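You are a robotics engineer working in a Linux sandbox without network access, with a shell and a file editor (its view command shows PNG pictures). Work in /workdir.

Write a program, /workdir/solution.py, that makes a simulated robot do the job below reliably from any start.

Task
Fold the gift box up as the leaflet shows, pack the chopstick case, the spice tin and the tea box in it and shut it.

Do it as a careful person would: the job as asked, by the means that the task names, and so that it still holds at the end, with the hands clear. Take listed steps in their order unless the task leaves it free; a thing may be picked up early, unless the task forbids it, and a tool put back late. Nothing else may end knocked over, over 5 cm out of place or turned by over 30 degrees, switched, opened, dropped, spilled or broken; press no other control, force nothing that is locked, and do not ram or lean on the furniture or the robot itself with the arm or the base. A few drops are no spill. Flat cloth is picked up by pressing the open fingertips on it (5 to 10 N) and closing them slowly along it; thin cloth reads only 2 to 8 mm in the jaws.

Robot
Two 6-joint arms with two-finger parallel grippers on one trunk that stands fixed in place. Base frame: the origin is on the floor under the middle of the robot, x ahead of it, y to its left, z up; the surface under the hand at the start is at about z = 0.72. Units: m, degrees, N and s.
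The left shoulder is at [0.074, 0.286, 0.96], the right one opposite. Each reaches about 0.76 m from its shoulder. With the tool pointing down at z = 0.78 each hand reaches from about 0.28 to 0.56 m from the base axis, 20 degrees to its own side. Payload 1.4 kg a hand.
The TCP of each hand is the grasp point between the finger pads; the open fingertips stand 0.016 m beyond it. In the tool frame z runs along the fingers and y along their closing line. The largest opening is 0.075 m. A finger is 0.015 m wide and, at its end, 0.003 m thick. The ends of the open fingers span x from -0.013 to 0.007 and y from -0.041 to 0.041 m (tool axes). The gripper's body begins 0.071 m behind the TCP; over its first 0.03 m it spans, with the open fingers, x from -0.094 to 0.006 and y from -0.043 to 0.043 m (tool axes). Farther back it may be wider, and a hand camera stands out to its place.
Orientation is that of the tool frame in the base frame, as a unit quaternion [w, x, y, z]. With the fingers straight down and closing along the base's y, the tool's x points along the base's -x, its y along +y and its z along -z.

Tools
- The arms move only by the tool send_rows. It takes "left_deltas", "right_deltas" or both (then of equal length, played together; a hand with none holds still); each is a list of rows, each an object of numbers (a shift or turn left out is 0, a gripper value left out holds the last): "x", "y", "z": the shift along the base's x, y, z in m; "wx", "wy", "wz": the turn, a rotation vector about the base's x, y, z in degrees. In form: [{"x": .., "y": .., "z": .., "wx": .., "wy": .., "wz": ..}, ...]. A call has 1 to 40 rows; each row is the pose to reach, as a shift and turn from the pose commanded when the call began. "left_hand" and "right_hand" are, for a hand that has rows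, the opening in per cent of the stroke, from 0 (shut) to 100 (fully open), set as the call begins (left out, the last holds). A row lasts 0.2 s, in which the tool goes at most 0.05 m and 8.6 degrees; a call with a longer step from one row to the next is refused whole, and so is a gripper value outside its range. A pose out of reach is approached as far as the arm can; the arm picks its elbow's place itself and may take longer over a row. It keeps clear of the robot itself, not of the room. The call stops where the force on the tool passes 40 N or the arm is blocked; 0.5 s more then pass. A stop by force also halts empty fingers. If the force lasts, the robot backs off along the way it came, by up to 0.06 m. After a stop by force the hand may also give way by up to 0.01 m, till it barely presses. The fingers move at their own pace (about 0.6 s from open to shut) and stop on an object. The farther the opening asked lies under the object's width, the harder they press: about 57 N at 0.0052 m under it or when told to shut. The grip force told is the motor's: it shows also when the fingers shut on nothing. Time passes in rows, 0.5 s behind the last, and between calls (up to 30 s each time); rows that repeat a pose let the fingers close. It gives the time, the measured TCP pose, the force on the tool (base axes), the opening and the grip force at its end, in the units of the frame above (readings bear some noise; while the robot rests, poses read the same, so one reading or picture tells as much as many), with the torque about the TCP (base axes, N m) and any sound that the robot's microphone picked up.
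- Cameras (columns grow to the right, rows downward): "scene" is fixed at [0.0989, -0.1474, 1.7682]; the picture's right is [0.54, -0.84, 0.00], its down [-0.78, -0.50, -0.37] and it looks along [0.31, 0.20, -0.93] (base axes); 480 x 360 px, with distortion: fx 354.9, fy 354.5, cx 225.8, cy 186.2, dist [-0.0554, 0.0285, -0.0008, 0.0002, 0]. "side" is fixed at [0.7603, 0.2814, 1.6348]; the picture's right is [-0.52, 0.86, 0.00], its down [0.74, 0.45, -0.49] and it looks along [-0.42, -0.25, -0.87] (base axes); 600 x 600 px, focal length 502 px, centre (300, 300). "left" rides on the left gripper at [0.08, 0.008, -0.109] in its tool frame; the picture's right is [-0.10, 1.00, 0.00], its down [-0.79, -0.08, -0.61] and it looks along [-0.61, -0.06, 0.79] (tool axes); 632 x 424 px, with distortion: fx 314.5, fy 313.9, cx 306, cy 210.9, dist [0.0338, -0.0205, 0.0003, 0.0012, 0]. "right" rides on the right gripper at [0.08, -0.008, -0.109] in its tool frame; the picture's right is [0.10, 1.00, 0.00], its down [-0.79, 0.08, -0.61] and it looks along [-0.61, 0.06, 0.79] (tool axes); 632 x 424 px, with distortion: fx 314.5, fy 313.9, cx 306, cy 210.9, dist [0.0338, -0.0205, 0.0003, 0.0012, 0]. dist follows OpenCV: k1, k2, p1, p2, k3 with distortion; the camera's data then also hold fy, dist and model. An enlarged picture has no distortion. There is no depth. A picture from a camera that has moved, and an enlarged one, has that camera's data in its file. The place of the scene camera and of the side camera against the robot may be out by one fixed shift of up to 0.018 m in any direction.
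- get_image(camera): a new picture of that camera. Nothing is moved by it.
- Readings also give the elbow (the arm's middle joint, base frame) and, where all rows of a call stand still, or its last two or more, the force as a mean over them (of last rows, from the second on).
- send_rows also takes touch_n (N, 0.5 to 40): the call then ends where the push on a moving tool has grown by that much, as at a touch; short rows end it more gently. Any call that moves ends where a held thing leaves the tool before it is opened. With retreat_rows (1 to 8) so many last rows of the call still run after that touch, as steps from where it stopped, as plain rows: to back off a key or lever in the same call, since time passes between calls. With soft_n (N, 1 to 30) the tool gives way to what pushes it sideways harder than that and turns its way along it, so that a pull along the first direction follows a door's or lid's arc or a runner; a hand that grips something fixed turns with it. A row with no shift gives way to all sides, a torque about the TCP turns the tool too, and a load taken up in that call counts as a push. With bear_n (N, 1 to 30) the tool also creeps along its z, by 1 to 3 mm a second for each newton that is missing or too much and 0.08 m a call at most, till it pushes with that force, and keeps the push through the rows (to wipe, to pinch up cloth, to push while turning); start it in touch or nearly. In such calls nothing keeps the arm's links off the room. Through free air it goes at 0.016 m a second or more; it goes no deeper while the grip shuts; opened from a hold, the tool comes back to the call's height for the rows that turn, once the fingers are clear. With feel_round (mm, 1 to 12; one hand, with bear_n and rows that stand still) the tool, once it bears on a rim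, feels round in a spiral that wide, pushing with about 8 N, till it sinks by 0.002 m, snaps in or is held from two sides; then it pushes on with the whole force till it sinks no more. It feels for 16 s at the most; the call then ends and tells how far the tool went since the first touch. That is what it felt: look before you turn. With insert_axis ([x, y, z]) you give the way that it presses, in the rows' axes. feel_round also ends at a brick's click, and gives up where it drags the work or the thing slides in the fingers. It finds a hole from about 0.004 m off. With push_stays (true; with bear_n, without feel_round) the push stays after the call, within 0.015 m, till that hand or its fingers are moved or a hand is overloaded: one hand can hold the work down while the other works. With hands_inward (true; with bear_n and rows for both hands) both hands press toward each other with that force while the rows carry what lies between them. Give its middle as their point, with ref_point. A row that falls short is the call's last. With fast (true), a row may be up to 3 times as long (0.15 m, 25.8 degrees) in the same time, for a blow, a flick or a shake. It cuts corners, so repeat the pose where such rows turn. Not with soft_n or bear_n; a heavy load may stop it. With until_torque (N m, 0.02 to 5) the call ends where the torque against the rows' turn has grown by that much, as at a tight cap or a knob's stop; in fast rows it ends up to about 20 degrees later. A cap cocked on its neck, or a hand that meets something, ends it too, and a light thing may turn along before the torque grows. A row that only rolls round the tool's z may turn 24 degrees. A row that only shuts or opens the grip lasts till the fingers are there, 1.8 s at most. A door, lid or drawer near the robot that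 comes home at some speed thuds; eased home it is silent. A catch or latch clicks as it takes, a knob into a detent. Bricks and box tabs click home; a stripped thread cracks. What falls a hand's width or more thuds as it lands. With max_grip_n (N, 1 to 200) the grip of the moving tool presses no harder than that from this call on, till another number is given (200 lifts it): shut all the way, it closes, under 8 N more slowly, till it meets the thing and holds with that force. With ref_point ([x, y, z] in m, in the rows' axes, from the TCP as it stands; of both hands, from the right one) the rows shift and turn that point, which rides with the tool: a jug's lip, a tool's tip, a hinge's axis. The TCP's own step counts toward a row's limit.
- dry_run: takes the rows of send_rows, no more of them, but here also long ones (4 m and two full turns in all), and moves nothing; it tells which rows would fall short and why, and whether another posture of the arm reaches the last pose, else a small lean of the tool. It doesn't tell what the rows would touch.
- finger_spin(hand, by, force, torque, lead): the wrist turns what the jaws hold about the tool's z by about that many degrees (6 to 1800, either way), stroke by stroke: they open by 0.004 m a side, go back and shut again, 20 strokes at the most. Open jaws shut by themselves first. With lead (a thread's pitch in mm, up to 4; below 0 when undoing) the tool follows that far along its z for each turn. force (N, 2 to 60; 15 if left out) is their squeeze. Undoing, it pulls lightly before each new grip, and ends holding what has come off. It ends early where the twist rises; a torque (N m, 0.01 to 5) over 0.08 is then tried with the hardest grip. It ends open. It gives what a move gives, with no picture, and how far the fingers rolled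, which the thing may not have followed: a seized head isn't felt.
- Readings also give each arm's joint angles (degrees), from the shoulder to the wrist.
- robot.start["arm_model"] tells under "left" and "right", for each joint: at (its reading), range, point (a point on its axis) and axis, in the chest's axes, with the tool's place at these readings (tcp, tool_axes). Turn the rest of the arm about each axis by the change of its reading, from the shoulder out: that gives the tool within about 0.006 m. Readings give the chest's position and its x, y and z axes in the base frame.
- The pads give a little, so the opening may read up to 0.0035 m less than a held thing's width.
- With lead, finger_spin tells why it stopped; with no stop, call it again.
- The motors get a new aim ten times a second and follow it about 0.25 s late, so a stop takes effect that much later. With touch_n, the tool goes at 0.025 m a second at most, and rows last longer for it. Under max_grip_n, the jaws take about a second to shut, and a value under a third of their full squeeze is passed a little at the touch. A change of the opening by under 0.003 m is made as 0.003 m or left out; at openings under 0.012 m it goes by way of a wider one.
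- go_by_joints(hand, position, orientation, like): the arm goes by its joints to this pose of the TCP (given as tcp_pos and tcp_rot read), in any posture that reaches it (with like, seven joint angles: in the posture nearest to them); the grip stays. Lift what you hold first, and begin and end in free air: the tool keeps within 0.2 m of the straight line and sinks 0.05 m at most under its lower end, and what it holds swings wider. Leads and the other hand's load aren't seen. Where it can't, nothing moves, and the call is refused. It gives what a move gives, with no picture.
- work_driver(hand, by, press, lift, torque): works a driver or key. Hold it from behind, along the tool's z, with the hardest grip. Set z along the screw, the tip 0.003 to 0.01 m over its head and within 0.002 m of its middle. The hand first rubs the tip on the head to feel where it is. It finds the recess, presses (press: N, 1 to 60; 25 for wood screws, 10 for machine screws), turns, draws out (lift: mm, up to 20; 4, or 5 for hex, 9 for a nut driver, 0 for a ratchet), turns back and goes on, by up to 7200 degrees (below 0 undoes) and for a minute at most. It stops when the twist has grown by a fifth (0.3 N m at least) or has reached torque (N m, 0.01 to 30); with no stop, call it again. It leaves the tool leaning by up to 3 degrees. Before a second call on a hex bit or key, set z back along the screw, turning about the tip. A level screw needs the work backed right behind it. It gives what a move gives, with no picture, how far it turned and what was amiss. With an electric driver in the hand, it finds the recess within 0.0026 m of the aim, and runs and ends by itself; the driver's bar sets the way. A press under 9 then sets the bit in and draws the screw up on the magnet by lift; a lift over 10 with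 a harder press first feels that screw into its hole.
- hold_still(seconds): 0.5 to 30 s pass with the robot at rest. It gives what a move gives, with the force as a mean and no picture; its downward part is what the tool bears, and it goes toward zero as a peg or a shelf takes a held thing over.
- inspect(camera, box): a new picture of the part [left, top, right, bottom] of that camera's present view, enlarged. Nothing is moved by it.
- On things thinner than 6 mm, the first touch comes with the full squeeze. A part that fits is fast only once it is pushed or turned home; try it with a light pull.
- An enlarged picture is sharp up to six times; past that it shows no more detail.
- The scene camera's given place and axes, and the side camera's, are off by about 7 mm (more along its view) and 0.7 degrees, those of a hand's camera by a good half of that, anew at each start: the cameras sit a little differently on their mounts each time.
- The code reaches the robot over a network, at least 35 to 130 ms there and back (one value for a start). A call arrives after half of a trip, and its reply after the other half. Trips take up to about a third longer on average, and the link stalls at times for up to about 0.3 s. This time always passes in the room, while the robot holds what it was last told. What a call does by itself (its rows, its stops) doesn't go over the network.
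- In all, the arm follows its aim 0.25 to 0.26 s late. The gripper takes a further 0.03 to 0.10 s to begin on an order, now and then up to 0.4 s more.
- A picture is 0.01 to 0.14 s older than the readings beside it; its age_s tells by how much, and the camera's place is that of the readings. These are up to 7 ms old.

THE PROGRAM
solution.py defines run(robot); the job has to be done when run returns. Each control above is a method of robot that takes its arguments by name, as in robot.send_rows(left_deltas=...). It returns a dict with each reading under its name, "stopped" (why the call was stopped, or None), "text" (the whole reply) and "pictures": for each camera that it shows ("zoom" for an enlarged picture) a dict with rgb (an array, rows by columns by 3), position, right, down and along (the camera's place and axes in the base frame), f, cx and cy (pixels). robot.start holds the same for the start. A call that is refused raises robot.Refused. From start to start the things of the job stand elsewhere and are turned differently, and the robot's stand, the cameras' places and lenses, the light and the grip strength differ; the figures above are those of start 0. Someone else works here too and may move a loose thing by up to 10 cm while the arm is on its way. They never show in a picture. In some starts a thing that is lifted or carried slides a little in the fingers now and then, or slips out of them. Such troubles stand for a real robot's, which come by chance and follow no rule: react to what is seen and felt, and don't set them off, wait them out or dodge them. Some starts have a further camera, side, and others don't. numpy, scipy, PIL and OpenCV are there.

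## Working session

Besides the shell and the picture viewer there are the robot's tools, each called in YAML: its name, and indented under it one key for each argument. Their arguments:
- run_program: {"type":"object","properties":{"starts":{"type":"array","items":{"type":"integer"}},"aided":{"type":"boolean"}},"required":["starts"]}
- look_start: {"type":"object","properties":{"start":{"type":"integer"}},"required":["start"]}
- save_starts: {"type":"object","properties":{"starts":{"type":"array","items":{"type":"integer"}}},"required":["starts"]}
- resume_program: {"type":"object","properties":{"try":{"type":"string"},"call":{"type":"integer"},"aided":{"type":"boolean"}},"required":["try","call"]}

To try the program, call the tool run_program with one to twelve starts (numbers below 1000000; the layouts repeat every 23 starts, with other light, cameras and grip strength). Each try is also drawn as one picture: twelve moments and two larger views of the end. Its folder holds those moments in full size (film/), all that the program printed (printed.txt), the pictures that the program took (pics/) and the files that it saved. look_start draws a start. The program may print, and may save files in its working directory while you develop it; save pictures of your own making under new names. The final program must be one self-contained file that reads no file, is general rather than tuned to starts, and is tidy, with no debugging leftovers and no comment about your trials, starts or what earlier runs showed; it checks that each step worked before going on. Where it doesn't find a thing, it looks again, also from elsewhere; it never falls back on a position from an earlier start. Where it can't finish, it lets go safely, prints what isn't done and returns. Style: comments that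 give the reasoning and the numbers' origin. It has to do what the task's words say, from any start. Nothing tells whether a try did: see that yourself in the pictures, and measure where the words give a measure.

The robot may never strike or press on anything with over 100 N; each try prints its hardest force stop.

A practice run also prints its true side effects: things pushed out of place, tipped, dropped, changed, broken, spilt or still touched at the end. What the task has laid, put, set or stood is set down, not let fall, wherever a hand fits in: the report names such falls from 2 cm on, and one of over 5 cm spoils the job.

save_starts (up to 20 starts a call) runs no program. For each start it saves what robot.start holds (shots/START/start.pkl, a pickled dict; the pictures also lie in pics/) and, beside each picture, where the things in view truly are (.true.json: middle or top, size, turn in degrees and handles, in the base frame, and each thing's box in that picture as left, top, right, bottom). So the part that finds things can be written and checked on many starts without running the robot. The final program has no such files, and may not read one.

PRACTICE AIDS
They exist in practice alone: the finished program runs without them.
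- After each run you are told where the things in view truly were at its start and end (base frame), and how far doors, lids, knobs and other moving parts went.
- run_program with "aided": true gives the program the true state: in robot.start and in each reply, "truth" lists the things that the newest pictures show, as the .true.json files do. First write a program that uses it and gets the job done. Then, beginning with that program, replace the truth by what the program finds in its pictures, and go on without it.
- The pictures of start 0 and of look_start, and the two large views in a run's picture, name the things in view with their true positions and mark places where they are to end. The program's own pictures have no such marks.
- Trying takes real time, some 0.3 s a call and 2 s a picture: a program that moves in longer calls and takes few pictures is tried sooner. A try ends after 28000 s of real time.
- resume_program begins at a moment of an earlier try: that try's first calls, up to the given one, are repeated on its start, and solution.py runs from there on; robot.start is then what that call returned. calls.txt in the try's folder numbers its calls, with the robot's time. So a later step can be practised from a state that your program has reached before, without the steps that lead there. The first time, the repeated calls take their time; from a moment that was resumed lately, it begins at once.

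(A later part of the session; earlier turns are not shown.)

```bash
cd /workdir; cat src/e_rig.py
```

```text
# --------------------------------------------------------------------------------------------- both arms and cameras

class Mover:
    """Moves both arms among the things on the table."""

    def __init__(self, robot):
        self.robot = robot
        self.arm = {s: Arm(robot.start, s) for s in SIDE}
        self.both = tuple(self.arm.values())
        self.box = Solid('gift box', PANELS, CARD, 0.)
        self.items = {name: Item(name) for name in GOODS}
        self.heard = []   # the sounds that the microphone has picked up
        self.moving = []  # the arms that moved last

    def call(self, control, **arguments):
        """Call one of the robot's controls, and take in its readings."""
        try:
            reply = getattr(self.robot, control)(**arguments)
        except self.robot.Refused as refusal:
            raise Failed(str(refusal)) from refusal
        self.heard += re.findall(r'\w+', ' '.join(re.findall(r'heard:(.*)', reply['text'])))
        if 'left_tcp_pos' in reply:
            for a in self.both:
                a.read(reply)
        return reply

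    def move(self, paths, speed=.18, spin=40, jaws=(), rest=1, squeeze=None):
        """Take each arm in paths straight through its marks, the arms in step with each other.

        A mark is a pose, or a tuple of a pose, the force to exert there and perhaps a torque; a path is a mark or a
        list of them. speed and spin are per second, and forces change by 25 N a second at most. jaws gives arms'
        openings, squeeze limits their grip, and the last pose is held for rest rows more.
        """
        marks, self.moving = {}, list(paths)
        for a, path in paths.items():
            path = [m if isinstance(m, tuple) else (m,) for m in (path if isinstance(path, list) else [path])]
            marks[a] = [(a.wanted, a.force)] + [(T, np.concatenate([*load, np.zeros(6)])[:6]) for T, *load in path]
        steps = {a: [] for a in paths}
        for i in range(max(map(len, marks.values())) - 1):
            legs = {a: (m + m[-1:] * (i + 1))[i:i + 2] for a, m in marks.items()}
            longest = np.max([(*gap(A, B), norm(G - F)) for (A, F), (B, G) in legs.values()], 0)
            count = max(1, int(np.ceil(max(longest / (speed, spin, 25)) / .2)))  # a row lasts 0.2 s
            for a, ((A, F), (B, G)) in legs.items():
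                steps[a] += [(blend(A, B, t), F + t * (G - F)) for t in np.arange(1, count + 1) / count]
        rows, ends = {a: [] for a in paths}, {}
        for a in paths:
            q, way = a.goal, a.way
            stuck = q if a.force.any() else a.q - LASH * way
            for T, F in steps[a]:
                q, error = a.solve(T, q)
                if error > 3e-3:
                    raise Failed(f'the {a.hand} hand cannot reach')
                # Each joint's command leads by its share of the force, and by its friction in the sense that it
                # moves. Moves no larger than the backlash don't count as a change of sense.
                going = abs(q - stuck) > .12
                way, stuck = np.where(going, np.sign(q - stuck), way), np.where(going, q, stuck)
                wrench = np.r_[F[:3], F[3:] + np.cross(T[:3, :3] @ TIP[:3, 3], F[:3])]
                lead = a.chain.jacobian(q)[1].T @ wrench / STIFF + way * (RUB + RUB_LOAD * abs(a.weight(q)) + LASH)
                rows[a].append(a.chain.links(q + SAG + lead)[0])
            rows[a] += rows[a][-1:] * rest
            ends[a] = q, way, F
        for a in paths:
            a.goal, a.way, a.force = ends[a]
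        options = {a.hand + '_hand': float(np.clip(width / STROKE * 100, 0, 100)) for a, width in dict(jaws).items()}
        self.play(rows, dict(options, max_grip_n=squeeze) if squeeze else options)

    def play(self, rows, options):
        """Send each arm's TCP poses, within the limits of send_rows: 40 rows a call, 0.05 m and 8.6 degrees a row."""
        count = max(map(len, rows.values()))
        # An arm that only presses repeats its command, so that it keeps its force.
        rows = {a: rows.get(a, [a.sent] * count) for a in self.both if a in rows or a.force.any()}
        queue = [[a.sent for a in rows]]
        for row in zip(*rows.values()):
            last = queue[-1]
            parts = int(np.max([np.divide(gap(A, B), (.049, 8.4)) for A, B in zip(last, row)])) + 1
            queue += [[blend(A, B, (i + 1) / parts) for A, B in zip(last, row)] for i in range(parts)]
        batch = dict(zip(rows, zip(*queue[1:41])))
        keys = 'x', 'y', 'z', 'wx', 'wy', 'wz'
        reply = self.call('send_rows', **options, **{
            a.hand + '_deltas': [dict(zip(keys, np.r_[(T - a.sent)[:3, 3], rotv(T @ inv(a.sent))].tolist()))
                                 for T in poses] for a, poses in batch.items()})
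        stopped, done = reply['stopped'], 40
        for a in self.both:  # a stop sets both hands' commands to where they are
            a.sent = a.tcp if stopped else batch.get(a, [a.sent])[-1]
        if stopped and 'held thing left' in stopped and not any(a.load for a in rows):
            # Nothing is carried, so a panel has only slid out from between the fingers: go on from that row.
            row = re.search(r'row (\d+)', stopped)
            done = int(row[1]) if row else done
        elif stopped or 'out of reach' in reply['text']:
            for a in self.both:
                a.sent, a.goal, a.force = a.tcp, a.q, np.zeros(6)
            raise Failed(stopped or 'a hand fell short')
        if queue[done + 1:]:
            self.play(dict(zip(rows, map(list, zip(*queue[done + 1:])))), options)

    @staticmethod
    def confirm(a, limit):
        """A fingertip that stays over so many mm from its aim has jammed on something, or slipped off it.

        The arm gives about 4 mm to a newton, so the limit stands for the force that a step may need.
        """
        if gap(a.tip, a.wanted)[0] > limit / 1e3:
            raise Failed(f'the {a.hand} hand is off its path')

    def set_jaws(self, a, width, squeeze=None, rest=2):
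        self.move({a: (a.wanted, a.force)}, jaws={a: width}, squeeze=squeeze, rest=rest)

    def grip(self, a, squeeze):
        """Shut the jaws, and wait till they stand."""
        for _ in range(8):
            width = a.width
            self.set_jaws(a, 0, squeeze)
            if a.width > width - .0005:
                return

    def rise(self, a, height):
        """Stop pressing, and go straight to this height over the table."""
        self.move({a: [a.wanted, raised(a.wanted, TABLE + height - a.wanted[2, 3])]})

    def gauge(self, a, width, ignore=None):
        """A function of the joints: the arm's distance to the things, the table, the trunk and the other arm."""
        other = self.arm[-a.s]
        others, sizes = other.spheres(other.q, other.width)
        things = [t for t in (self.box, *self.items.values()) if t.T is not None and t.name != ignore]
        tree = cKDTree(np.vstack([t.cloud() for t in things] + [vec(0)]))
        beam, half = apply(a.base, (0, 0, .855)), (.18, .42, .035)  # the trunk's cross beam, under the shoulders

        def clearance(q):
            P, r = a.spheres(q, width)
            if a.load:
                ends = np.outer(np.linspace(-.5, .5, 5), vec(a.load.length - a.load.width))
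                P, r = np.vstack([P, apply(a.tip_at(q) @ a.load.T, ends)]), np.r_[r, [.03] * 5]
            to_trunk = norm(np.maximum(abs(P - beam) - half, 0), axis=1)
            to_other = (norm(P[:, None] - others, axis=2) - sizes).min(1)
            return np.array([(tree.query(P)[0] - r).min(), (P[:, 2] - r).min() - TABLE,
                             (to_trunk - r).min() - .005, (to_other - r)[12:].min() - .02])

        return clearance

    def reach(self, a, goal, width=None):
        """Go to a pose round all obstacles: the shortest free way through a random web of postures."""
        if a.room(goal) < 0:
            raise Failed(f'the {a.hand} hand cannot reach')
        clearance, other = self.gauge(a, max(a.width, width or 0)), self.arm[-a.s]
        nodes, random = [a.goal, a.solve(goal)[0]], np.random.default_rng(0)
        to_things, _, _, to_other = clearance(nodes[1])
        if to_things < -.009:  # more than the spheres stand out from the hand
            raise Failed(f'something is in the way of the {a.hand} hand')
        if to_other < .01 and not other.force.any() and not other.parked:
            self.park(other)
            return self.reach(a, goal, width)
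        ends = [(q, clearance(q) - .003) for q in nodes]

        def free(q):
            """18 mm, which covers the arm's lag. The ends may be closer, if each degree from them gains a mm."""
            need = np.min([least + max(0, norm((q - end) * SWEEP) - 4) / 1e3 for end, least in ends], 0)
            return (clearance(q) >= np.minimum(need, .018)).all()

        nodes += [a.solve(raised(T, up) @ pose(-back * UP))[0] for T in (a.wanted, goal)
                  for up, back in ((.04, 0), (.09, 0), (0, .05), (.05, .05))] + [a.solve(a.park)[0]]
        for i, j in random.integers(len(nodes), size=(60, 2)):
            q = nodes[i] + random.uniform() * (nodes[j] - nodes[i]) + random.normal(0, (14, 12, 12, 20, 20, 35))
            nodes.append(np.clip(q, *(a.chain.range + (4, -4)).T))
        heap, seen = [(0, 0, 0, [a.goal])], set()
        while heap:  # Dijkstra's method; a leg is checked, every 2 degrees, only when its turn comes
            cost, i, _, path = heapq.heappop(heap)
            leg = np.linspace(nodes[i], path[-1], int(abs((nodes[i] - path[-1]) * SWEEP).max() / 2) + 1, False)
            if i in seen or not all(map(free, leg)):
                continue
            seen.add(i)
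            path = path + [*leg[::3][::-1]]
            if i == 1:
                return self.move({a: [a.tip_at(q) for q in path[2:-1]] + [goal]}, .2,
                                 jaws={} if width is None else {a: width})
            for j in set(range(len(nodes))) - seen:
                heapq.heappush(heap, (cost + norm((nodes[j] - nodes[i]) * SWEEP) + 3, j, i, path))
        raise Failed(f'the {a.hand} hand finds no free way')

    def park(self, *arms):
        for a in arms or self.both:
            if not a.parked:
                self.reach(a, a.park)


class Rig(Mover):
    """Brings the cameras and the arms into one frame, and keeps track of the box."""

    def __init__(self, robot):
        super().__init__(robot)
        self.scene = View(robot.start['pictures']['scene'])
        self.skew = np.eye(4)  # corrects the scene camera's given pose
        self.wood = {}         # the table's colour in each camera
        self.bounds = None     # see table_bounds
        self.locked = set()    # the sides whose tabs have clicked
        self.doubts = []       # for each group of hinges worked on since the last look, the angles they may have now

    @property
    def home(self):
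        """Where the robot stands in the common frame."""
        return mm(*np.mean([a.cal[6:8] for a in self.both], 0))

    @property
    def site(self):
        """Where the flat box is worked on: amid both hands' reach, and with its base and walls on the table."""
        return vec(max(self.home[0] + .385, self.bounds[0] + .1), self.home[1], TABLE)

    def view(self, camera, reply):
        view = View(next(iter(reply['pictures'].values())))
        view.T = next((a.tip @ a.eye for a in self.both if a.hand == camera), self.skew @ view.T)
        if camera not in self.wood:
            self.wood[camera] = view.wood()
        view.balance(self.wood[camera])
        for a in self.both:
            view.hide(*a.spheres(a.q, a.width))
        return view

    def look(self, camera):
        return self.view(camera, self.call('get_image', camera=camera))

    def zoom(self, thing, margin):
        """The scene camera's enlarged picture of a thing and so much around it; 60 pixels are the sixfold limit."""
        points = np.vstack([thing.cloud() + margin * vec(*cos_sin(angle)) for angle in range(0, 360, 45)])
        pixels = self.scene.project(apply(inv(self.skew), points))
        low = np.clip(pixels.min(0), 0, self.scene.size - 60)
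        box = np.r_[low, np.clip(pixels.max(0), low + 60, self.scene.size)]
        return self.view('scene', self.call('inspect', camera='scene', box=box.astype(int).tolist()))

    def watch(self, a, point, sideways=False):
        """A hand camera's picture from 0.32 m, with the point 18 degrees off the tool's axis: above the fingers."""
        out = unit(a.outward(point))
        for slope in .3, .5, .8, 1.2:
            R = axes(slope * out - UP, vec(0, -a.s) if sideways else -out)
            T = pose(point - R @ (vec(-.1, 0, .3) + a.mount[:3, 3]), R)
            if a.room(T) > 8 and self.gauge(a, 0)(a.solve(T)[0])[:3].min() > .02:
                self.reach(a, T, 0)
                break
        view = self.look(a.hand)
        self.park(a)
        return view

    def find_blank(self):
        """Find the flat box, if need be with the hands' cameras too. Its known size and flatness then give the scene
        camera's height and tilt. Where that camera sees it fixes the common frame."""
        self.move({a: a.park for a in self.both})
        views, middle = [self.look('scene')], vec(.45, 0, TABLE)
        self.bounds = table_bounds(views[0])
        for a in None, *self.both:
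            if a:
                views.append(self.watch(a, middle))
            box = search(views, self.box.posed(pose(middle)), (.25, .35), range(0, 360, 5), .005)[0]
            view = self.zoom(box, .03)
            given = inv(self.skew) @ view.T
            box = fit([view], box, (20, 12, 6, 4, 3, 3), camera=(.012,) * 3 + (.7,) * 3)
            if box.share >= .4:
                self.box, self.skew = box, view.T @ inv(given)
                return
        raise Failed('the flat box is not in view')

    def sight(self, a):
        """Find from the flat box's outline where the hand's camera is, and refit the arm's errors.

        For the first two sights the hand may be some degrees out, so these begin with a wide search.
        """
        view, wide = self.look(a.hand), len(a.sights) < 2
        if wide:
            view.T = self.box.T @ inv(search([view], self.box, (.08, .08), range(-12, 13, 3))[0].T) @ view.T
        box = fit([view], self.box, (40, 30) * wide + (25, 15, 8, 4, 3, 3), (0,) * 6, camera=(.05,) * 3 + (15,) * 3)
        log('sight', box.points, box.share)
        if box.points > 70 and box.share > .5:
            # The joints' play adds some tenths of a mm and a tenth of a degree to the picture's own error.
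            doubt = np.linalg.inv(box.information) + np.diag([.0004] * 3 + [.12] * 3) ** 2
            a.sights.append((a.q + FLEX * a.weight(a.q) - LASH * a.way, view.T,
                             np.linalg.cholesky(np.linalg.inv(doubt)).T))
            a.calibrate()

    def calibrate(self, a):
        """Sight the flat box from eight postures as unlike as can be: 48 numbers for the arm's 18 errors.

        It holds only if six sights agree and the box has lain still meanwhile.
        """
        random = np.random.default_rng(0)
        for _ in range(4):
            before, middle = self.box.T, apply(self.box.T, mm(0, 50))
            a.sights, poses, clearance = [], [], self.gauge(a, 0)
            for _ in range(2000):  # hands that point down, ahead and inward, as they will at work
                c, s = cos_sin(random.uniform(-40, 140))
                R = axes((random.uniform(-.4, .9), a.s * random.uniform(-.3, 1.1), -1), (-c, -a.s * s, 0))
                gaze = R @ (-.4, 0, .9)
                eye = middle + vec(*random.uniform(-.06, .06, 2)) - gaze * random.uniform(.22, .3)
                T = pose(eye - R @ a.mount[:3, 3], R)
                if gaze[2] < -.6 and T[1, 3] * a.s < .1 and T[0, 3] < .5 and a.room(T) > 12:
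                    q = a.solve(T)[0]
                    if clearance(q).min() > .05:
                        poses.append((T, q))
                if len(poses) == 40:
                    break
            else:
                raise Failed(f'the {a.hand} hand cannot get a view of the box')
            tour = [min(poses, key=lambda p: abs(p[1] - a.q).sum())]
            while len(tour) < 8:
                tour.append(max(poses, key=lambda p: min(norm(p[1] - q) for _, q in tour)))
            while tour:
                tour.sort(key=lambda p: -abs(p[1] - a.q).max())
                T = tour.pop()[0]
                if a.room(T) > 4:
                    self.reach(a, T, 0)
                    self.sight(a)
            self.park(a)
            self.study()
            moved, turned = gap(before, self.box.T)
            log('cal', a.hand, a.cal, a.calibrate(), moved * 1e3, turned)
            if moved < .002 and turned < 1 and (a.calibrate() < 8).sum() >= 6:
                return
            a.cal = a.GUESS.copy()
        raise Failed(f'the {a.hand} arm could not be calibrated')

    def fitted(self, box, views, hinges=()):
        """Fit the box's place, these hinges and those of the big panels that have left the table and can sway."""
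        walls = () if self.locked else ('front wall', 'back wall')
        swaying = [name for name in (*walls, 'lid', 'tuck flap') if box.angle[name] and name not in hinges]
        return fit(views, box, (24, 16, 10, 6, 4, 3), hinges=(*swaying, *hinges))

    def locate(self, hinges=(), views=()):
        """Find the box again near where it was. Where the arms hide most of it, their own cameras help.

        A true fit finds most of the outline and a false one little of it, so 40 per cent tells them apart.
        """
        box = self.fitted(self.box, views or [self.zoom(self.box, .04)], hinges)
        if box.points < 100 and not views:
            views = [self.zoom(self.box, .04)] + [self.look(a.hand) for a in self.both if not a.parked]
            box = max(box, self.fitted(self.box, views), key=lambda seen: seen.points * (seen.share >= .4))
        if box.share < .4 or box.points < 40:
            raise Failed('the box is not where and as it should be')
        self.box = box

    def resolve(self, views):
        """Settle the doubts about the hinges."""
        self.box = self.fitted(self.box, views)
        for ranges in self.doubts:
            self.box = scan(views, self.box, ranges)
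        self.locate([name for ranges in self.doubts for name in ranges], views)
        self.doubts = []

    def study(self):
        """Look at the box with the hands parked. If it is gone or in doubt, look from either side as well.

        From the sides the box stands against bare wood. The search covers the 10 cm by which it may have been moved.
        """
        self.park()
        if not self.doubts:
            with contextlib.suppress(Failed):
                return self.locate()
        views, around = [self.zoom(self.box, .14)], ((.13, .13), range(-48, 49, 4))
        for a in self.both:
            points = search(views, self.box, *around)[0].cloud()
            views.append(self.watch(a, (points.min(0) + points.max(0)) / 2, sideways=True))
        guesses = self.box, search(views, self.box, *around)[0]
        self.box = max((self.fitted(box, views) for box in guesses), key=lambda seen: seen.points)
        self.resolve(views[1:] + [self.zoom(self.box, .04)])

    def recheck(self):
        """The box may have been moved while a hand was on its way. Up to 8 mm the hand's last stretch can follow."""
        before = self.box.T
        self.locate()
        if np.greater(gap(before, self.box.T), (.008, 3)).any():
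            raise Failed('the box has been moved')
```

```bash
cd /workdir; cat src/f_goods.py
```

```text
# --------------------------------------------------------------------------------------------------------- the items

class Packer(Rig):
    """Finds and carries the three items."""
    # The middle of each item's top in the box, in mm, and its turn. All in one layer they would leave no room for
    # the fingers, so the tin and the tea box lie side by side and the case across them, 25 mm under the rim.
    PLACES = {'spice tin': ((-31, 2, 20), 90), 'tea box': ((31, 2, 20), 90), 'chopstick case': ((0, 10, 37), 0)}
    # By so much the hand leans along the item as it packs it, which keeps the wrist off the upright lid.
    LEAN = {'spice tin': 30, 'tea box': 30, 'chopstick case': 0}

    def spot(self, item, views, half):
        """Look for an item up to half from its pose, and note where it is. Tells whether it was seen."""
        # In the box its sides are too dark to show, so they are folded away under its top.
        shape = item.posed(angles=dict.fromkeys(item.panels, -150)) if self.in_box(item) else item
        guess, score = search(views, shape, (half, half), range(-90, 90, 6), .002, self.box)
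        # Glare can lead the search astray, so the fit also begins from the old pose.
        seen = max((fit(views, first, (12, 8, 4, 3), screen=self.box) for first in (guess, shape)),
                   key=lambda fitted: fitted.points)
        log('#%d spot' % self.calls, item.name, score, seen.points, seen.share, item_error(self, seen))
        # Anything else has a score below 0; 12 points are 5 cm of edge, more than any one end.
        if score + seen.share > .45 and seen.share > .25 and seen.points > 12:
            self.items[item.name] = item.posed(seen.T)
            return True
        return False

    def find(self, name, hands=()):
        """Look where the item was last seen, then over the whole table, then from either hand at two places."""
        item = self.items[name]
        if item.T is not None and self.spot(item, [self.zoom(item, .05)] + [self.look(a.hand) for a in hands], .05):
            return self.items[name]
        self.park()
        anywhere = item.posed(pose((.5, 0, TABLE + item.height)))
        for a, place in [(None, None)] + [(a, vec(.4, -a.s * y, TABLE)) for y in (0, .35) for a in self.both]:
            view = self.watch(a, place) if a else self.look('scene')
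            guess = search([view], anywhere, (.35, .62), range(0, 180, 10))[0]
            if self.spot(guess, [view if a else self.zoom(guess, .05)], .04):
                return self.items[name]
        raise Failed(f'the {name} is not to be seen')

    def can_hold(self, a, item, T):
        return (min(a.room(T), a.room(raised(T, .05))) > 4
                and self.gauge(a, item.width + .028, item.name)(a.solve(T)[0])[[0, 2]].min() > -.002)

    def grasps(self, item, leans):
        """The arms that can take an item across its width, the nearer first, each with its pose in the item's frame.

        The fingertips end 4 mm over the table, and their pads' middle lies 2 mm off the tool's axis.
        """
        for lean in leans:
            options = [(a, pose((.004 - item.height) * UP, axes(-UP, vec(way)) @ rotm((0, -lean, 0))) @ pose(mm(2)))
                       for a in self.both for way in (1, -1)]
            options.sort(key=lambda o: 300 * norm(o[0].outward(item.T[:3, 3])) - o[0].room(item.T @ o[1]))
            yield from ((a, grasp) for a, grasp in options if self.can_hold(a, item, item.T @ grasp))

    def take(self, a, item, grasp):
        """Hover with 14 mm to spare at each finger, look again, and lift. 12 N carry it and don't crush a carton."""
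        self.reach(a, raised(item.T @ grasp, .045), item.width + .028)
        seen = self.find(item.name, [a])
        if np.greater(gap(item.T, seen.T), (.02, 10)).any():
            raise Failed(f'the {item.name} has been moved')
        # The hand's camera looks along the item, so it corrects only the turn and the place across it.
        T = seen.T @ pose(vec((inv(seen.T) @ item.T)[0, 3])) @ grasp
        self.reach(a, raised(T, .025))
        self.move({a: T}, .05)
        self.grip(a, 12)
        log('width', a.width * 1e3)
        if abs(a.width - item.width) > .006:
            raise Failed(f'the {item.name} was not caught')
        a.load, a.source = item.posed(inv(grasp)), T
        self.items[item.name] = Item(item.name)
        self.move({a: raised(T, .025)}, .08)
        say(self, 'taken')

    def slide(self, a):
        """See how far the load has slid lengthwise in the jaws. Gives the hand's shift that makes up for it."""
        views, before = [self.look(a.hand)], a.load.T
        held = a.load.posed(a.tip @ before)
        seen = fit(views, search(views, held, (.024, .024), [0], .002)[0], (12, 8, 4), (.01, .002, .004, 0, 6, 2))
        log('slide', seen.points, seen.share, (inv(held.T) @ seen.T)[:3, 3] * 1e3, rotv(inv(held.T) @ seen.T))
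        if seen.share > .4:  # the walls leave the hand 15 mm to shift in
            a.load = a.load.posed(before @ pose(vec(np.clip((inv(held.T) @ seen.T)[0, 3], -.015, .015))))
        return before @ inv(a.load.T)

    def put(self, a, T, height):
        """Set the load down from this height over the hand's pose T, and open by only 4 mm a side."""
        self.reach(a, raised(T, height))
        if not a.laden:
            raise Failed(f'the {a.load.name} has slipped out')
        T = T @ self.slide(a)
        say(self, 'over')
        self.move({a: [raised(T, height), raised(T, .008)]}, .07, rest=0)
        self.move({a: raised(T, -.001)}, .02, rest=2)
        item, a.load = a.load.posed(T @ a.load.T), None
        self.set_jaws(a, item.width + .008, rest=3)
        say(self, 'put')
        self.move({a: raised(T, height + .01)}, .07)
        self.items[item.name] = item

    def pull(self, item, goal):
        """Draw an item that no hand can grasp toward goal, under the shut fingertips: 5 N down and 3 N along."""
        p = item.T[:3, 3]
        a = min(self.both, key=lambda arm: norm(arm.outward(p)))
        out, way = unit(a.outward(p)), unit(goal - p)
        options = [pose(p, axes(lean * out - UP, -out)) for lean in (.1, .4, .6, .8, 1)]
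        T = next((T for T in options if a.room(raised(T, .03)) > 4), options[-1])
        self.reach(a, raised(T, .025), 0)
        if norm(self.find(item.name, [a]).T[:3, 3] - p) < .008:
            shift, force = pose(way * min(norm(goal - p), .15)), 3 * way - 5 * UP
            self.move({a: [T, (T, -5 * UP)]}, .03)
            self.move({a: [(T, force), (shift @ T, force), shift @ T, raised(shift @ T, .04)]}, .06)
            self.items[item.name] = item.posed(shift @ item.T)
            say(self, 'pulled')
        self.park(a)

    def in_way(self, item, spare=0):
        """Whether it lies where the hands will fold, or within the flat box's half diagonal of its way to the site."""
        points = item.cloud()
        near = (abs(points[:, 1] - self.site[1]) < .335) & (points[:, 0] < self.site[0] + .13)
        if self.box.angle['back wall'] > 45:
            return near.any()
        track = np.linspace(apply(self.box.T, mm(0, 45)), self.site, 8)
        return near.any() or norm(points[:, None] - track, axis=2).min() < .255 + spare

    def set_aside(self, item):
        """Bring an item to the nearest free spot beside the work from which it can be packed later."""
        others = cKDTree(np.vstack([t.cloud() for t in (self.box, *self.items.values())
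                                    if t.T is not None and t.name != item.name]))
        (near, right, left), spots = self.bounds, []
        for x, y, yaw in itertools.product(np.arange(.36, .55, .03), (-.45, -.37, .37, .45), (0, 180)):
            spot = item.posed(pose(self.home + (x, y, TABLE + item.height), rotm(yaw * UP)))
            points = spot.cloud()
            margin = min(points[:, 0].min() - near, points[:, 1].min() - right, left - points[:, 1].max())
            if margin > .015 and not self.in_way(spot, .01) and others.query(points)[0].min() > .025:
                spots.append(spot)
        spots.sort(key=lambda there: np.dot(gap(there.T, item.T), (1, .001)))
        if not spots:
            raise Failed(f'there is no room for the {item.name}')
        for a, grasp in self.grasps(item, (15, 30, 0, -20)):
            for spot in spots:
                if self.can_hold(a, item, spot.T @ grasp) and any(self.grasps(spot, [self.LEAN[item.name]])):
                    self.take(a, item, grasp)
                    self.put(a, spot.T @ grasp, .025)
                    return self.park(a)
        self.pull(item, spots[0].T[:3, 3])

    def clear(self):
        """Set aside what is in the way of the folding, the outermost first."""
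        for _ in range(8):
            blocking = [item for item in map(self.find, GOODS) if self.in_way(item)]
            if not blocking:
                return
            self.set_aside(max(blocking, key=lambda item: abs(item.T[1, 3])))
        raise Failed('the items are still in the way')

    def in_box(self, item):
        return len(self.locked) == 2 and (abs(apply(inv(self.box.T), item.T[:3, 3])) < mm(80, 50, 60)).all()

    def pack(self, name):
        """Lay an item in its place in the box, and see that it lies there."""
        for _ in range(4):
            item = self.find(name)
            if self.in_box(item):
                return
            a, grasp = next(self.grasps(item, [self.LEAN[name]]), (None, None))
            if a:
                break
            self.set_aside(item)
        else:
            raise Failed(f'the {name} cannot be grasped')
        self.take(a, item, grasp)
        self.locate()
        middle, yaw = self.PLACES[name]
        way = np.sign(grasp[0, 0])
        place = pose(mm(*middle), rotm(-way * yaw * UP))
        if not yaw:  # the case lies along the lid, so it is rolled with the hand, about its lower front edge
            place = turn(mm(0, -4, 20), vec(1), 15) @ place @ turn(vec(0), UP, 180 * (way != a.s))
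        self.put(a, self.box.T @ place @ grasp, .098 - place[2, 3])  # its underside passes 18 mm over the rim
        self.park(a)
        self.locate()
        self.items[name] = item.posed(self.box.T @ pose(mm(*middle), rotm(yaw * UP)))
        if not self.in_box(self.find(name)):
            raise Failed(f'the {name} does not lie inside the box')
        log('packed', apply(inv(self.box.T), self.items[name].T[:3, 3]) * 1e3)
```

```bash
cd /workdir; cat src/g_job.py; cat src/b; cat src/fake.py
```

```text
class Job(Packer):
    def at(self, p, lean, camera, pad=(0,)):
        z = rotm(np.cross(vec(*lean), UP)) @ -UP
        return self.box.T @ pose(mm(*p), axes(z, vec(*camera))) @ pose(-mm(*pad))

    def push(self, *force):
        return self.box.T[:3, :3] @ vec(*force)

    def expect(self, angles):
        self.box = self.box.posed(angles=angles)

    def require(self, least, *panels):
        for panel in panels:
            if self.box.angle[panel] < least:
                raise Failed(f'the {panel} is folded by only {self.box.angle[panel]:.0f} degrees')

    def rise(self, a, z):
        self.move({a: [a.wanted, raised(a.wanted, TABLE + z - a.wanted[2, 3])]})

    def let_go(self, a):
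        self.move({a: a.wanted})
        self.set_jaws(a, .03)
        self.rise(a, .085)

    def withdraw(self):
        anyway = contextlib.suppress(Failed)
        for _ in range(4):
            for a in sorted(self.both, key=lambda a: a not in self.moving):
                if not a.parked:
                    with anyway:
                        self.move({a: a.tip})
                        if a.load and a.width > a.load.width - .006:
                            self.put(a, a.source, .025)
                    if a.load and a.width > a.load.width - .006 and a.tip[2, 3] > TABLE + .04:
                        continue
                    a.load = None
                    with anyway:
                        self.set_jaws(a, .075 if a.width > .0005 else .012, rest=6)
                    with anyway:
                        self.move({a: raised(a.wanted, .03) @ pose(-.03 * UP)}, .08)
                        self.rise(a, max(.13, a.wanted[2, 3] - TABLE))
            for a in self.both:
                with anyway:
                    self.park(a)

    def attempt(self, step, *arguments):
        for count in range(5):
            try:
                if count and step != self.survey:
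                    self.study()
                return step(*arguments)
            except Failed as reason:
                print(f'{step.__name__}: {reason}')
                self.withdraw()
        raise Failed('five tries have failed')

    def survey(self):
        self.find_blank()
        for name in GOODS:
            with contextlib.suppress(Failed):
                self.find(name)
        for a in self.both:
            self.calibrate(a)

    def presser(self, a, p):
        out = a.outward(p)
        lean = np.interp(norm(out), (.38, .5), (0, .3)) * unit(out) + (0, .1 * a.s, 0)
        return pose(p, axes(lean - UP, vec(0, -a.s)))

    def drag(self):
        self.clear()
        s = np.sign(self.box.T[1, 1])
        goal, flat = pose(self.site + mm(0, -35 * s), axes(UP, vec(s))), self.box.posed(np.eye(4))
        spots = table_grid(mm(0, 80, 2), (.2, .18), .02).reshape(-1, 3)
        for angle in range(0, 360, 45):
            spots = spots[abs(flat.hit(UP, spots + .013 * vec(*cos_sin(angle)) - UP) - 1) < .002]
        for _ in range(8):
            self.study()
            start = self.box.T
            if np.less(gap(start, goal), (.03, 9) if flat.angle['tuck flap'] > 14 else (.015, 5)).all():
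                return
            here, there = (apply(T, mm(0, 45)) for T in (start, goal))
            for share in 1, .75, .5, .3, float(norm(there - here) < .015):
                tracks = np.array([apply(pose((there - here) * t) @ turn(here, rotv(goal @ inv(start)), share * t)
                                         @ start, spots) for t in np.linspace(0, 1, 7)])
                room = {}
                for a in self.both:
                    out = a.outward(tracks)
                    room[a] = np.min([.21 - out[..., 1] * a.s, out[..., 0] - .19, .5 - norm(out, axis=2),
                                      tracks[..., 0] - self.bounds[0] - .03], (0, 1))
                if min(map(max, room.values())) > 0:
                    break
            paths = {}
            for a in self.both:
                track = tracks[:, room[a].argmax()]
                poses = [self.presser(a, p) for p in track]
                ways = np.gradient(track, axis=0)
                forces = 8 * (.45 * ways / (norm(ways, axis=1, keepdims=True) + 3e-4) - UP)
                paths[a] = [(poses[0], -8 * UP), *zip(poses, forces), (poses[-1], -8 * UP), poses[-1],
                            raised(poses[-1], .04)]
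                self.reach(a, raised(poses[0], .02), 0)
            log('drag', rotv(goal @ inv(start))[2], share, *[spots[r.argmax()][:2] * 1e3 for r in room.values()])
            self.recheck()
            self.move({a: path[0][0] for a, path in paths.items()}, .04, rest=0)
            self.move(paths, .08)
            self.box = self.box.posed(pose(there - here) @ turn(here, rotv(goal @ inv(start)), share) @ start)
        raise Failed('the flat box does not follow the hands')

    def raise_edge(self, lifter, panel, x, hinge, length):
        holder, out, camera = self.arm[-lifter.s], vec(0, np.sign(hinge)), vec(-np.sign(self.box.T[1, 1]))

        def finger(r, z):
            return self.at(vec(x, hinge, z) + (r + 3) * out, 10 * out - 6 * camera, camera - .1 * out, (4,))

        def held(shift, z):
            return self.at(vec(x, hinge, z) + (shift - 85) * out, 40 * out, camera)

        def force(outward, up):
            return self.push(*outward * out + up * UP)

        for press in 13, 13, 15, 11, 13:
            self.reach(holder, held(0, 15), 0)
            self.reach(lifter, finger(length + 5, 20), 0)
            self.recheck()
            foot, self.doubts = finger(length + 5, 0), [{panel: range(0, 71, 5)}]
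            self.move({holder: [held(0, 2), (held(0, 2), force(0, -7))], lifter: [foot, (foot, force(0, -8))]}, .03)
            self.move({holder: [(held(8, 2), force(7, -9)), (held(8, 2), force(press - 1, -22))]}, .015)
            self.move({lifter: [(foot, force(-press, up)) for up in (-8, -6, -4, -2, 0)]})
            self.move({lifter: [(finger(length * c + 4, length * n + 1), force(-press * c, 2 - press * n))
                                for c, n in map(cos_sin, (*range(0, 24, 2), 33, 44, 55))]}, .03)
            say(self, 'lifted')
            self.move({holder: (held(8, 2), force(0, -10)), lifter: [lifter.wanted, finger(length + 15, length)]}, .06)
            self.rise(holder, .02)
            self.study()
            if self.box.angle[panel] > 14:
                return
        raise Failed(f'the {panel} slips off the finger')

    def edges(self):
        self.drag()
        s = np.sign(self.box.T[1, 1])
        if self.box.angle['tuck flap'] < 14:
            self.raise_edge(self.arm[-s], 'tuck flap', 0, 227.6, 55.2)
        if self.box.angle['front wall'] < 14:
            self.raise_edge(self.arm[s], 'front wall', 28 * s, -56, 61.6)

    def walls(self):
        if self.box.angle['back wall'] < 45:
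            self.edges()
        s = np.sign(self.box.T[1, 1])
        front, back = self.arm[s], self.arm[-s]

        def finger(y, z, lean):
            return self.at((20 * s, y, z), (0, lean), (-s,), (-2,))

        def behind(w, r, angle, lean=45):
            c, n = cos_sin(angle)
            return finger(w * (56 + r * c + 4 * n), r * n - 4 * c, -w * np.interp(angle, (95, 130), (lean, 36)))

        self.reach(back, finger(29, 15, -40), 0)
        self.reach(front, finger(-140, 40, 45), 0)
        self.recheck()
        self.doubts = {'back wall': range(0, 101, 10), 'lid': range(-5, 66, 10)}, {'front wall': range(0, 81, 10)}
        self.move({back: [finger(29, 2, -40), (finger(29, 2, -40), -10 * UP)]}, .03)
        self.move({front: [behind(-1, 80, 8), behind(-1, 52, 12)] + [behind(-1, 50, d) for d in range(25, 146, 20)]
                   + [(behind(-1, 50, 145), -7 * UP)]}, .08)
        self.rise(back, .072)
        if self.box.angle['tuck flap'] > 31:
            self.move({back: finger(205, 50, -20)})
            self.move({back: [finger(245, 38, -20), finger(270, 4, -20)]}, .06, rest=10)
        self.move({back: finger(310, 50, -55)})
        self.move({back: [behind(1, 250, 2.6, 55), behind(1, 202, 3, 55), behind(1, 196, 6, 55)]}, .08)
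        self.move({back: [behind(1, 196, d) for d in range(15, 121, 15)]}, .12, rest=12)
        say(self, 'arc')
        self.move({back: [behind(1, 196, d) for d in range(105, 44, -15)] + [behind(1, 130, 25, 66)]})
        self.move({back: behind(1, 50, 42, 66)}, .08)
        say(self, 'low')
        self.move({back: [behind(1, 50, 55, 55)] + [(behind(1, 50, d), self.push(0, *cos_sin(d + 90)) * 3)
                                                    for d in range(70, 146, 15)] + [(behind(1, 50, 145), -7 * UP)],
                   front: [(front.wanted, self.push(0, force, -7)) for force in (0, 2, 3, 3, 3, 2, 1, 0)]}, .06)
        say(self, 'over')
        self.call('hold_still', seconds=12)
        for a, w, y in (back, 1, 180), (front, -1, -110):
            self.move({a: [behind(w, 50, d) for d in range(145, 84, -15)] + [finger(y, 65, -45 * w)]}, .08)
        self.expect({'front wall': 88, 'back wall': 78, 'lid': -4})
        self.study()
        self.require(65, 'front wall', 'back wall')

    @property
    def stand(self):
        return pose((max(self.bounds[0] + .08, self.home[0] + .405), *self.site[1:]), rotm(-90 * UP))

    def shift(self, slack=1):
        goal = self.stand
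        for _ in range(5):
            if np.less(gap(self.box.T, goal), (.015 * slack, 4 * slack)).all():
                return
            options, start = [], self.box.T
            for a in self.both:
                clearance = self.gauge(a, 0)
                for side in -1, 1:
                    grip, track = inv(start) @ self.at((25 * side, -56, 42), (0,), (side,)), []
                    for t in np.linspace(0, 1, 11):
                        B = blend(start, goal, t)
                        if (a.room(B @ grip) < 8 or a.outward(B[:3, 3]) @ B[:3, 1] < 0
                                or clearance(a.solve(B @ grip)[0])[2] < 0):
                            break
                        track.append(B @ grip)
                        options.append((len(track), -abs(a.solve(track[0])[0] - a.q).max(), a, track, grip))
            if not options:
                raise Failed('no hand can reach the front wall')
            *_, a, track, grip = max(options, key=lambda option: option[:2])
            self.park(self.arm[-a.s])
            self.reach(a, raised(track[0], .045), .045)
            self.recheck()
            self.move({a: track[0]}, .08)
            self.grip(a, 12)
            self.move({a: track}, .1, 30)
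            say(self, 'shifted %s %d' % (a.hand, len(track)))
            self.let_go(a)
            self.box = self.box.posed(track[-1] @ inv(grip))
            self.study()
        raise Failed('the box does not follow the hand')

    def pinch_over(self, a, panel, hinge, attitude):
        frame = self.box.frames()[panel]

        def behind(angle, width, r=35, force=0):
            c, n = cos_sin(angle)
            p = mm(*hinge) + mm(a.s * (r * c + 2 * n), 0, r * n - 2 * c - width / 2)
            return frame @ pose(p, attitude), force * frame[:3, :3] @ (-a.s * n, 0, max(c, 0))

        self.reach(a, behind(-22, 52, 70)[0], .052)
        self.move({a: [behind(-32, 52, 44), behind(0, 52, 38)]
                   + [behind(angle, 52, force=2) for angle in (25, 50, 75, 95, 115)]}, .06)
        say(self, 'round', at=(0, .05, .08))
        self.confirm(a, 12)
        self.move({self.arm[-a.s]: (self.arm[-a.s].wanted, -8 * UP)}, rest=0)
        for angle in 132, 148, 165:
            width = 35 * cos_sin(angle)[1] + 2
            self.move({a: behind(angle, width, force=2)}, .08, jaws={a: width / 1e3}, squeeze=200,
                      rest=10 * (angle == 165))
        say(self, 'pinch', at=(0, .05, .08))
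        self.move({a: behind(140, 28)}, .1, jaws={a: .028}, rest=0)
        self.move({a: [behind(115, 45), behind(90, 45), behind(50, 45, 50)]}, .08, jaws={a: .045})

    def back_ear(self, a):
        s, wall = a.s, self.box.frames()['back wall']

        def behind(angle, r=35):
            (c, n), t = cos_sin(angle), np.interp(angle, (40, 160), (0, 1))
            way = vec(*cos_sin(20 * t)) * (-s, 1, 0)
            return pose(apply(wall, mm(s * (88.4 + r * c + 4 * n), 90 - 18 * t, r * n - 5 * c - 3)),
                        rotm(self.push(10)) @ self.at((0,), (57 - 9 * t) * way, -way)[:3, :3])

        back = pose(self.push(0, .025))
        self.reach(a, back @ behind(0, 75), 0)
        self.move({a: [back @ behind(0, 41), behind(0, 39)] + [behind(d) for d in range(20, 81, 20)]}, .06)
        say(self, 'half')
        self.confirm(a, 15)
        self.move({a: [behind(d) for d in range(100, 161, 20)]}, .08, rest=15)
        say(self, 'ear')
        self.move({a: [behind(135), behind(110), behind(85), behind(30, 90)]}, .08)

    def ears(self, s):
        a, holder = self.arm[s], self.arm[-s]
        front, back = (f'{SIDE[s]} {end} ear' for end in END.values())

        def inside(y, z):
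            return self.astride((-35 * s, y, z), 36)

        def hold(y):
            self.rise(holder, .014)
            self.move({holder: [inside(y, 11), inside(y, 4), (inside(y, 4), -20 * UP)]}, .03)
            self.locate()

        self.shift()
        self.reach(holder, inside(10, 75), .054)
        self.recheck()
        self.doubts = [{ear: range(-10, 121, 5)} for ear in (front, back)]
        self.move({holder: [inside(10, 75), inside(10, 14)]})
        if self.box.angle[back] < 78:
            hold(28)
            self.back_ear(a)
            self.expect({back: 88, 'back wall': min(self.box.angle['back wall'], 67)})
        if self.box.angle[front] < 78:
            self.expect({'front wall': min(self.box.angle['front wall'], 82)})
            hold(-12)
            self.pinch_over(a, 'front wall', (88.4 * s, -87), axes((-.8 * s, .6, 0), vec(0, 1)))
            self.expect({front: 90})
        self.rise(holder, .075)
        self.study()
        self.require(78, front, back)

    def astride(self, p, pitch, lean=0):
        return self.at(p, (lean,), (0, -1)) @ turn(vec(0), vec(0, 1), -pitch)

    def clamp(self, s):
        a, holder = self.arm[s], self.arm[-s]

        def end(z):
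            return self.astride((-88.4 * s, 12, z), 36)

        def prod(x, y, z):
            return self.at((x * s, y, z), (-55 * s,), (s,))

        self.shift()
        self.reach(holder, end(78), .04)
        self.recheck()
        self.move({holder: [end(78), end(14)]}, .1)
        self.move({holder: [end(5), (end(3), -10 * UP)]}, .03, jaws={holder: .025})
        if -s in self.locked:
            self.move({holder: end(7)})
            self.grip(holder, 45)
            return self.locate()
        self.reach(a, prod(66, -95, 40), 0)
        self.move({a: [prod(66, -60, 40), prod(66, -85, 40)]}, .05)
        wing = apply(self.box.posed(np.eye(4)).frames()['lid'], mm(0, 210)) * 1e3
        self.reach(a, prod(116, wing[1] + 25, 85))
        self.move({a: [prod(116, 115, 100), prod(116, 90, 100)]}, .06)
        say(self, 'prod', cam='side')
        self.move({holder: (end(4), -2 * UP)})
        self.grip(holder, 45)
        say(self, 'gripped', cam='side')
        self.move({a: [prod(116, 105, 100), prod(160, 105, 100)]})
        self.expect({'front wall': 87, 'back wall': 87})
        say(self, 'clamped')
        self.doubts = [{'back wall': range(50, 91, 5)}]
        self.resolve([self.zoom(self.box, .08)])
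        self.require(78, 'back wall')

    def side(self, s):
        a, holder = self.arm[s], self.arm[-s]

        def finger(x, z, lean, width=0, y=-3):
            return self.astride((x * s, y, z), 35 + y / 3, -lean * s) @ pose(mm(0, -s * width / 2))

        def behind(r, angle, width=0):
            c, n = cos_sin(angle)
            return finger(90.7 + r * c + 4 * n, r * n - 4 * c, 45, width)

        def over(angle, lean):
            (c, n), r = cos_sin(angle), np.interp(angle, (60, 120), (24, 31))
            return finger(89 - r * n + 3 * c, 63 + r * c + 2 * n, lean, 36), 85 / r * self.push(-s * max(c, 0), 0, -n)

        def jaws(x, z, lean):
            return self.astride((x * s, 10, z), 38, lean * s)

        if s in self.locked:
            return
        self.clamp(s)
        strip = [f'{SIDE[s]} {part}' for part in ('outer wall', 'wall top', 'inner wall')]
        self.doubts = [{'back wall': range(50, 91, 5)}] * (not self.locked)
        self.doubts += [{part: range(0, 91, step) for part, step in zip(strip, (15, 30, 45))}]
        level = holder.wanted
        if sum(self.box.angle[part] for part in strip) < 100:
            self.reach(a, behind(155, 8), 0)
            self.move({holder: (turn(apply(self.box.T, mm(-91 * s)), self.box.T[:3, 1], -8 * s) @ level, -4 * UP)},
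                      spin=10)
            self.move({a: behind(113, 8)}, .06)
            self.move({holder: (level, -12 * UP), a: behind(113, 12)}, spin=10)
            self.move({a: [behind(113, 20), behind(113, 30), behind(113, 40)]}, .06)
            self.move({a: behind(113, 45, 36)}, jaws={a: .036}, squeeze=200, rest=2)
            say(self, 'under')
            self.move({a: [behind(*m, 36) for m in ((108, 60), (94, 75), (87, 85), (86, 92))]}, .08)
            approach = [over(25, 45)]
        else:
            self.move({holder: (level, -12 * UP)})
            self.reach(a, finger(138, 64, 45, 36), .036)
            approach = [finger(115, 66, 45, 36), finger(88, 74, 45, 36)]
        say(self, 'up')
        self.move({a: approach + [over(45, 45), over(65, 42), over(80, 33)]}, .03)
        say(self, 'open')
        self.confirm(a, 15)
        self.move({a: [over(98, 22), over(115, 14)]}, .03, rest=0)
        self.move({a: (finger(61, 38, 14, 30, 10), -UP)}, .03, jaws={a: .03}, squeeze=200)
        say(self, 'in')
        self.confirm(a, 18)
        self.let_go(holder)
        self.park(holder)
        self.move({a: (jaws(78, 14, 3), -.5 * UP)}, .04)
        say(self, 'narrow', cam='side', size=.5, at=(0, -.03, .08))
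        self.confirm(a, 15)
        self.move({a: jaws(89, 14, 6)}, .03, jaws={a: 0}, squeeze=30, rest=6)
        say(self, 'shut', cam='side', size=.5, at=(0, -.03, .08))
        self.confirm(a, 21)
        self.expect(dict.fromkeys(strip, 90))
        T, axis = self.astride((88.4 * s, 12, 8), 38), self.push(0, -s)
        for lean, squeeze in (9, 25), (12, 25), (15, 25), (18, 25), (0, 25), (12, 32), (17, 32):
            if self.heard.count('click') < 2:
                self.move({a: (turn(apply(self.box.T, mm(85 * s, 0, 35)), axis, lean) @ T, -15 * UP,
                               .055 * squeeze * bool(lean) * axis)}, spin=15, jaws={a: 0}, squeeze=squeeze, rest=3)
                say(self, 'pry', cam='side', size=.5, at=(0, -.03, .08))
                self.confirm(a, 25)
        self.move({a: [(T, -15 * UP), T]}, spin=15)
        if self.heard.count('click') < 2:
            raise Failed('the tabs have not clicked')
        self.locked.add(s)
        self.heard, self.doubts = [], ()
        self.expect(dict.fromkeys(('front wall', 'back wall', *(f'{SIDE[s]} {end} ear' for end in END.values())), 90))
        with contextlib.suppress(Failed):
            self.locate()
            self.move({a: self.stand @ inv(self.box.T) @ a.tip}, .05)
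        self.let_go(a)
        self.study()

    def on_tuck(self, a, back=0, *angles):
        frame = self.box.posed(angles=dict(zip(('lid', 'tuck flap'), angles))).frames()['tuck flap']
        return frame @ pose(mm(48 * a.s, 262, .8), axes((-.8 * a.s, -.6, 0), vec(0, 1))) @ pose(-back * UP)

    def hold_tuck(self, a, squeeze):
        self.shift(1 if a.room(self.on_tuck(a)) > 5 else .5)
        self.reach(a, self.on_tuck(a, .05), .05)
        self.recheck()
        self.move({a: [self.on_tuck(a, .05), self.on_tuck(a)]}, .08)
        self.grip(a, squeeze)

    def wing(self, s):
        a, holder, wing = self.arm[s], self.arm[-s], f'{SIDE[s]} lid wing'
        if self.box.angle[wing] >= 83:
            return
        self.hold_tuck(holder, 20)
        self.doubts, lid = [{wing: range(-10, 121, 5)}], self.box.angle['lid']
        self.expect({'lid': 0})
        self.move({holder: [self.on_tuck(holder), (self.on_tuck(holder), -8 * UP)]}, .06)
        self.pinch_over(a, 'lid', (82.6 * s, 178), axes((-.94 * s, -.34, 0), vec(0, -1)))
        self.expect({wing: 90, 'lid': lid})
        self.move({holder: [holder.wanted, self.on_tuck(holder)]}, .06)
        self.set_jaws(holder, .04)
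        self.move({holder: self.on_tuck(holder, .05)}, .1)
        self.study()
        self.require(83, wing)

    def tuck(self):
        a = self.arm[1]
        self.hold_tuck(a, 45)
        lid, tuck = self.box.angle['lid'], self.box.angle['tuck flap']
        path = [self.on_tuck(a, 0, *angles) for angles in np.linspace((lid, tuck), (lid - 8, 105), 18)]
        path = [(T, -4 * UP) for T in itertools.takewhile(lambda T: a.room(T) > 3, path)]
        self.doubts = [{'lid': range(-20, 21, 4), 'tuck flap': range(15, 76, 10)}]
        self.move({a: path}, spin=25, rest=40)
        say(self, 'twist %d' % len(path), at=(0, 0, .1), size=.34)
        self.move({a: path[:9:-1] + [self.on_tuck(a, 0, lid, 66)]}, spin=25)
        self.set_jaws(a, .024)
        self.move({a: a.wanted @ pose(-.06 * UP)}, .1)
        self.expect({'tuck flap': 55})
        self.study()
        self.require(40, 'tuck flap')

    def shut(self):
        a = self.arm[1]

        def touch(panel, r, lid, tuck, pitch, pad, force):
            R = rotm(pitch * self.box.T[:3, 0]) @ self.at((0,), (-35,), (1,))[:3, :3]
            p = apply(self.box.posed(angles={'lid': lid, 'tuck flap': tuck}).frames()[panel], mm(0, 227.6 + r))
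            return pose(p, R) @ pose(-mm(2, pad)), -force * UP

        def face(lid, tuck, width, force):
            return touch('tuck flap', 36, lid, tuck, max(lid - 33, (100 - tuck) / 6, 0), width / 2 + 1, force)

        def top(lid, pitch, width, force):
            return touch('lid', -35, lid, 0, pitch, -width / 2, force)

        def follow(width, *path, limit=16):
            self.move({a: list(path)}, .04, 20, jaws={a: width / 1e3}, squeeze=10)
            say(self, 'close', at=(0, 0, .1), cam='side', size=.34)
            trail.extend(T for T, _ in path)
            if gap(a.tip, a.wanted)[0] > limit / 1e3:
                self.move({a: trail[::-1]}, .06, jaws={a: .06})
                raise Failed('the lid has jammed')

        if self.box.angle['lid'] < 25:
            for s in SIDE:
                self.wing(s)
            self.shift(3 if self.box.angle['lid'] > 0 else 1)
        lid, tuck = self.box.angle['lid'], self.box.angle['tuck flap']
        self.reach(a, (face(lid, tuck - 25, 56, 0) if lid < 70 else top(60, 0, 48, 0))[0], .056)
        self.recheck()
        self.doubts = [{'lid': range(-10, 91, 5), 'tuck flap': (60, 75, 90)}]
        self.doubts += [{f'{side} lid wing': range(50, 111, 10)} for side in SIDE.values()]
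        trail = [a.wanted]
        if lid < 70:
            ridge = min(lid + 4, 45)
            follow(56, *(face(*m) for m in np.linspace((lid, tuck, 56, 0), (ridge, 112, 56, 2), 8)))
            follow(47, face(ridge, 113, 47, 1.5))
            for part in np.split(np.r_[ridge, ridge + 1, np.linspace(ridge + 2, 65, 9)], (6, 8)):
                follow(38, *(face(angle, 115, 38, 1.5) for angle in part))
            follow(38, top(70, 20, 38, 2), top(74, 0, 38, 2), limit=22)
        self.expect({'lid': 90, 'tuck flap': 90})
        follow(48, top(80, 0, 48, 3), top(86, 0, 48, 4), top(92, 0, 48, 6), limit=22)
        self.call('hold_still', seconds=10)
        self.move({a: [a.wanted, raised(a.wanted, .05)]}, .05)
        self.study()
        self.require(84, 'lid')
#!/bin/bash
cd /workdir/src; cat [a-g]_*.py dbg.py ${1:-x.py} > ../solution.py; python3 -m py_compile ../solution.py; rm -f ../dev/t.png
import json
_T={t['name']:t for t in json.load(open('/workdir/shots/%s/pics/000_scene.true.json'%(sys.argv[1:] or [4])[0]))['things']}
_search=search
def search(views,thing,half,*a,**k):
    if isinstance(thing,Item) and half[0]>.2: t=_T[thing.name]; return thing.posed(pose((*t['centre'][:2],TABLE+.018),rotm(t['yaw']*UP))),.8
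    return _search(views,thing,half,*a,**k)
Fake.hold_still=Fake.send_rows
Rig.calibrate=lambda g,a:None
@wrap(Rig,'grip')
def _(g,inner,a,*r,**k):
    inner(g,a,*r,**k); f=sys._getframe(2)
    if f.f_code.co_name=='take': a.width=f.f_locals['item'].width
def scan(views,box,g,_s=scan): _s(views,box,{k:list(v)[:2] for k,v in g.items()}); return box.posed(angles={k:20 for k in g if not box.angle[k]})
Rig.confirm=lambda *a:None
```

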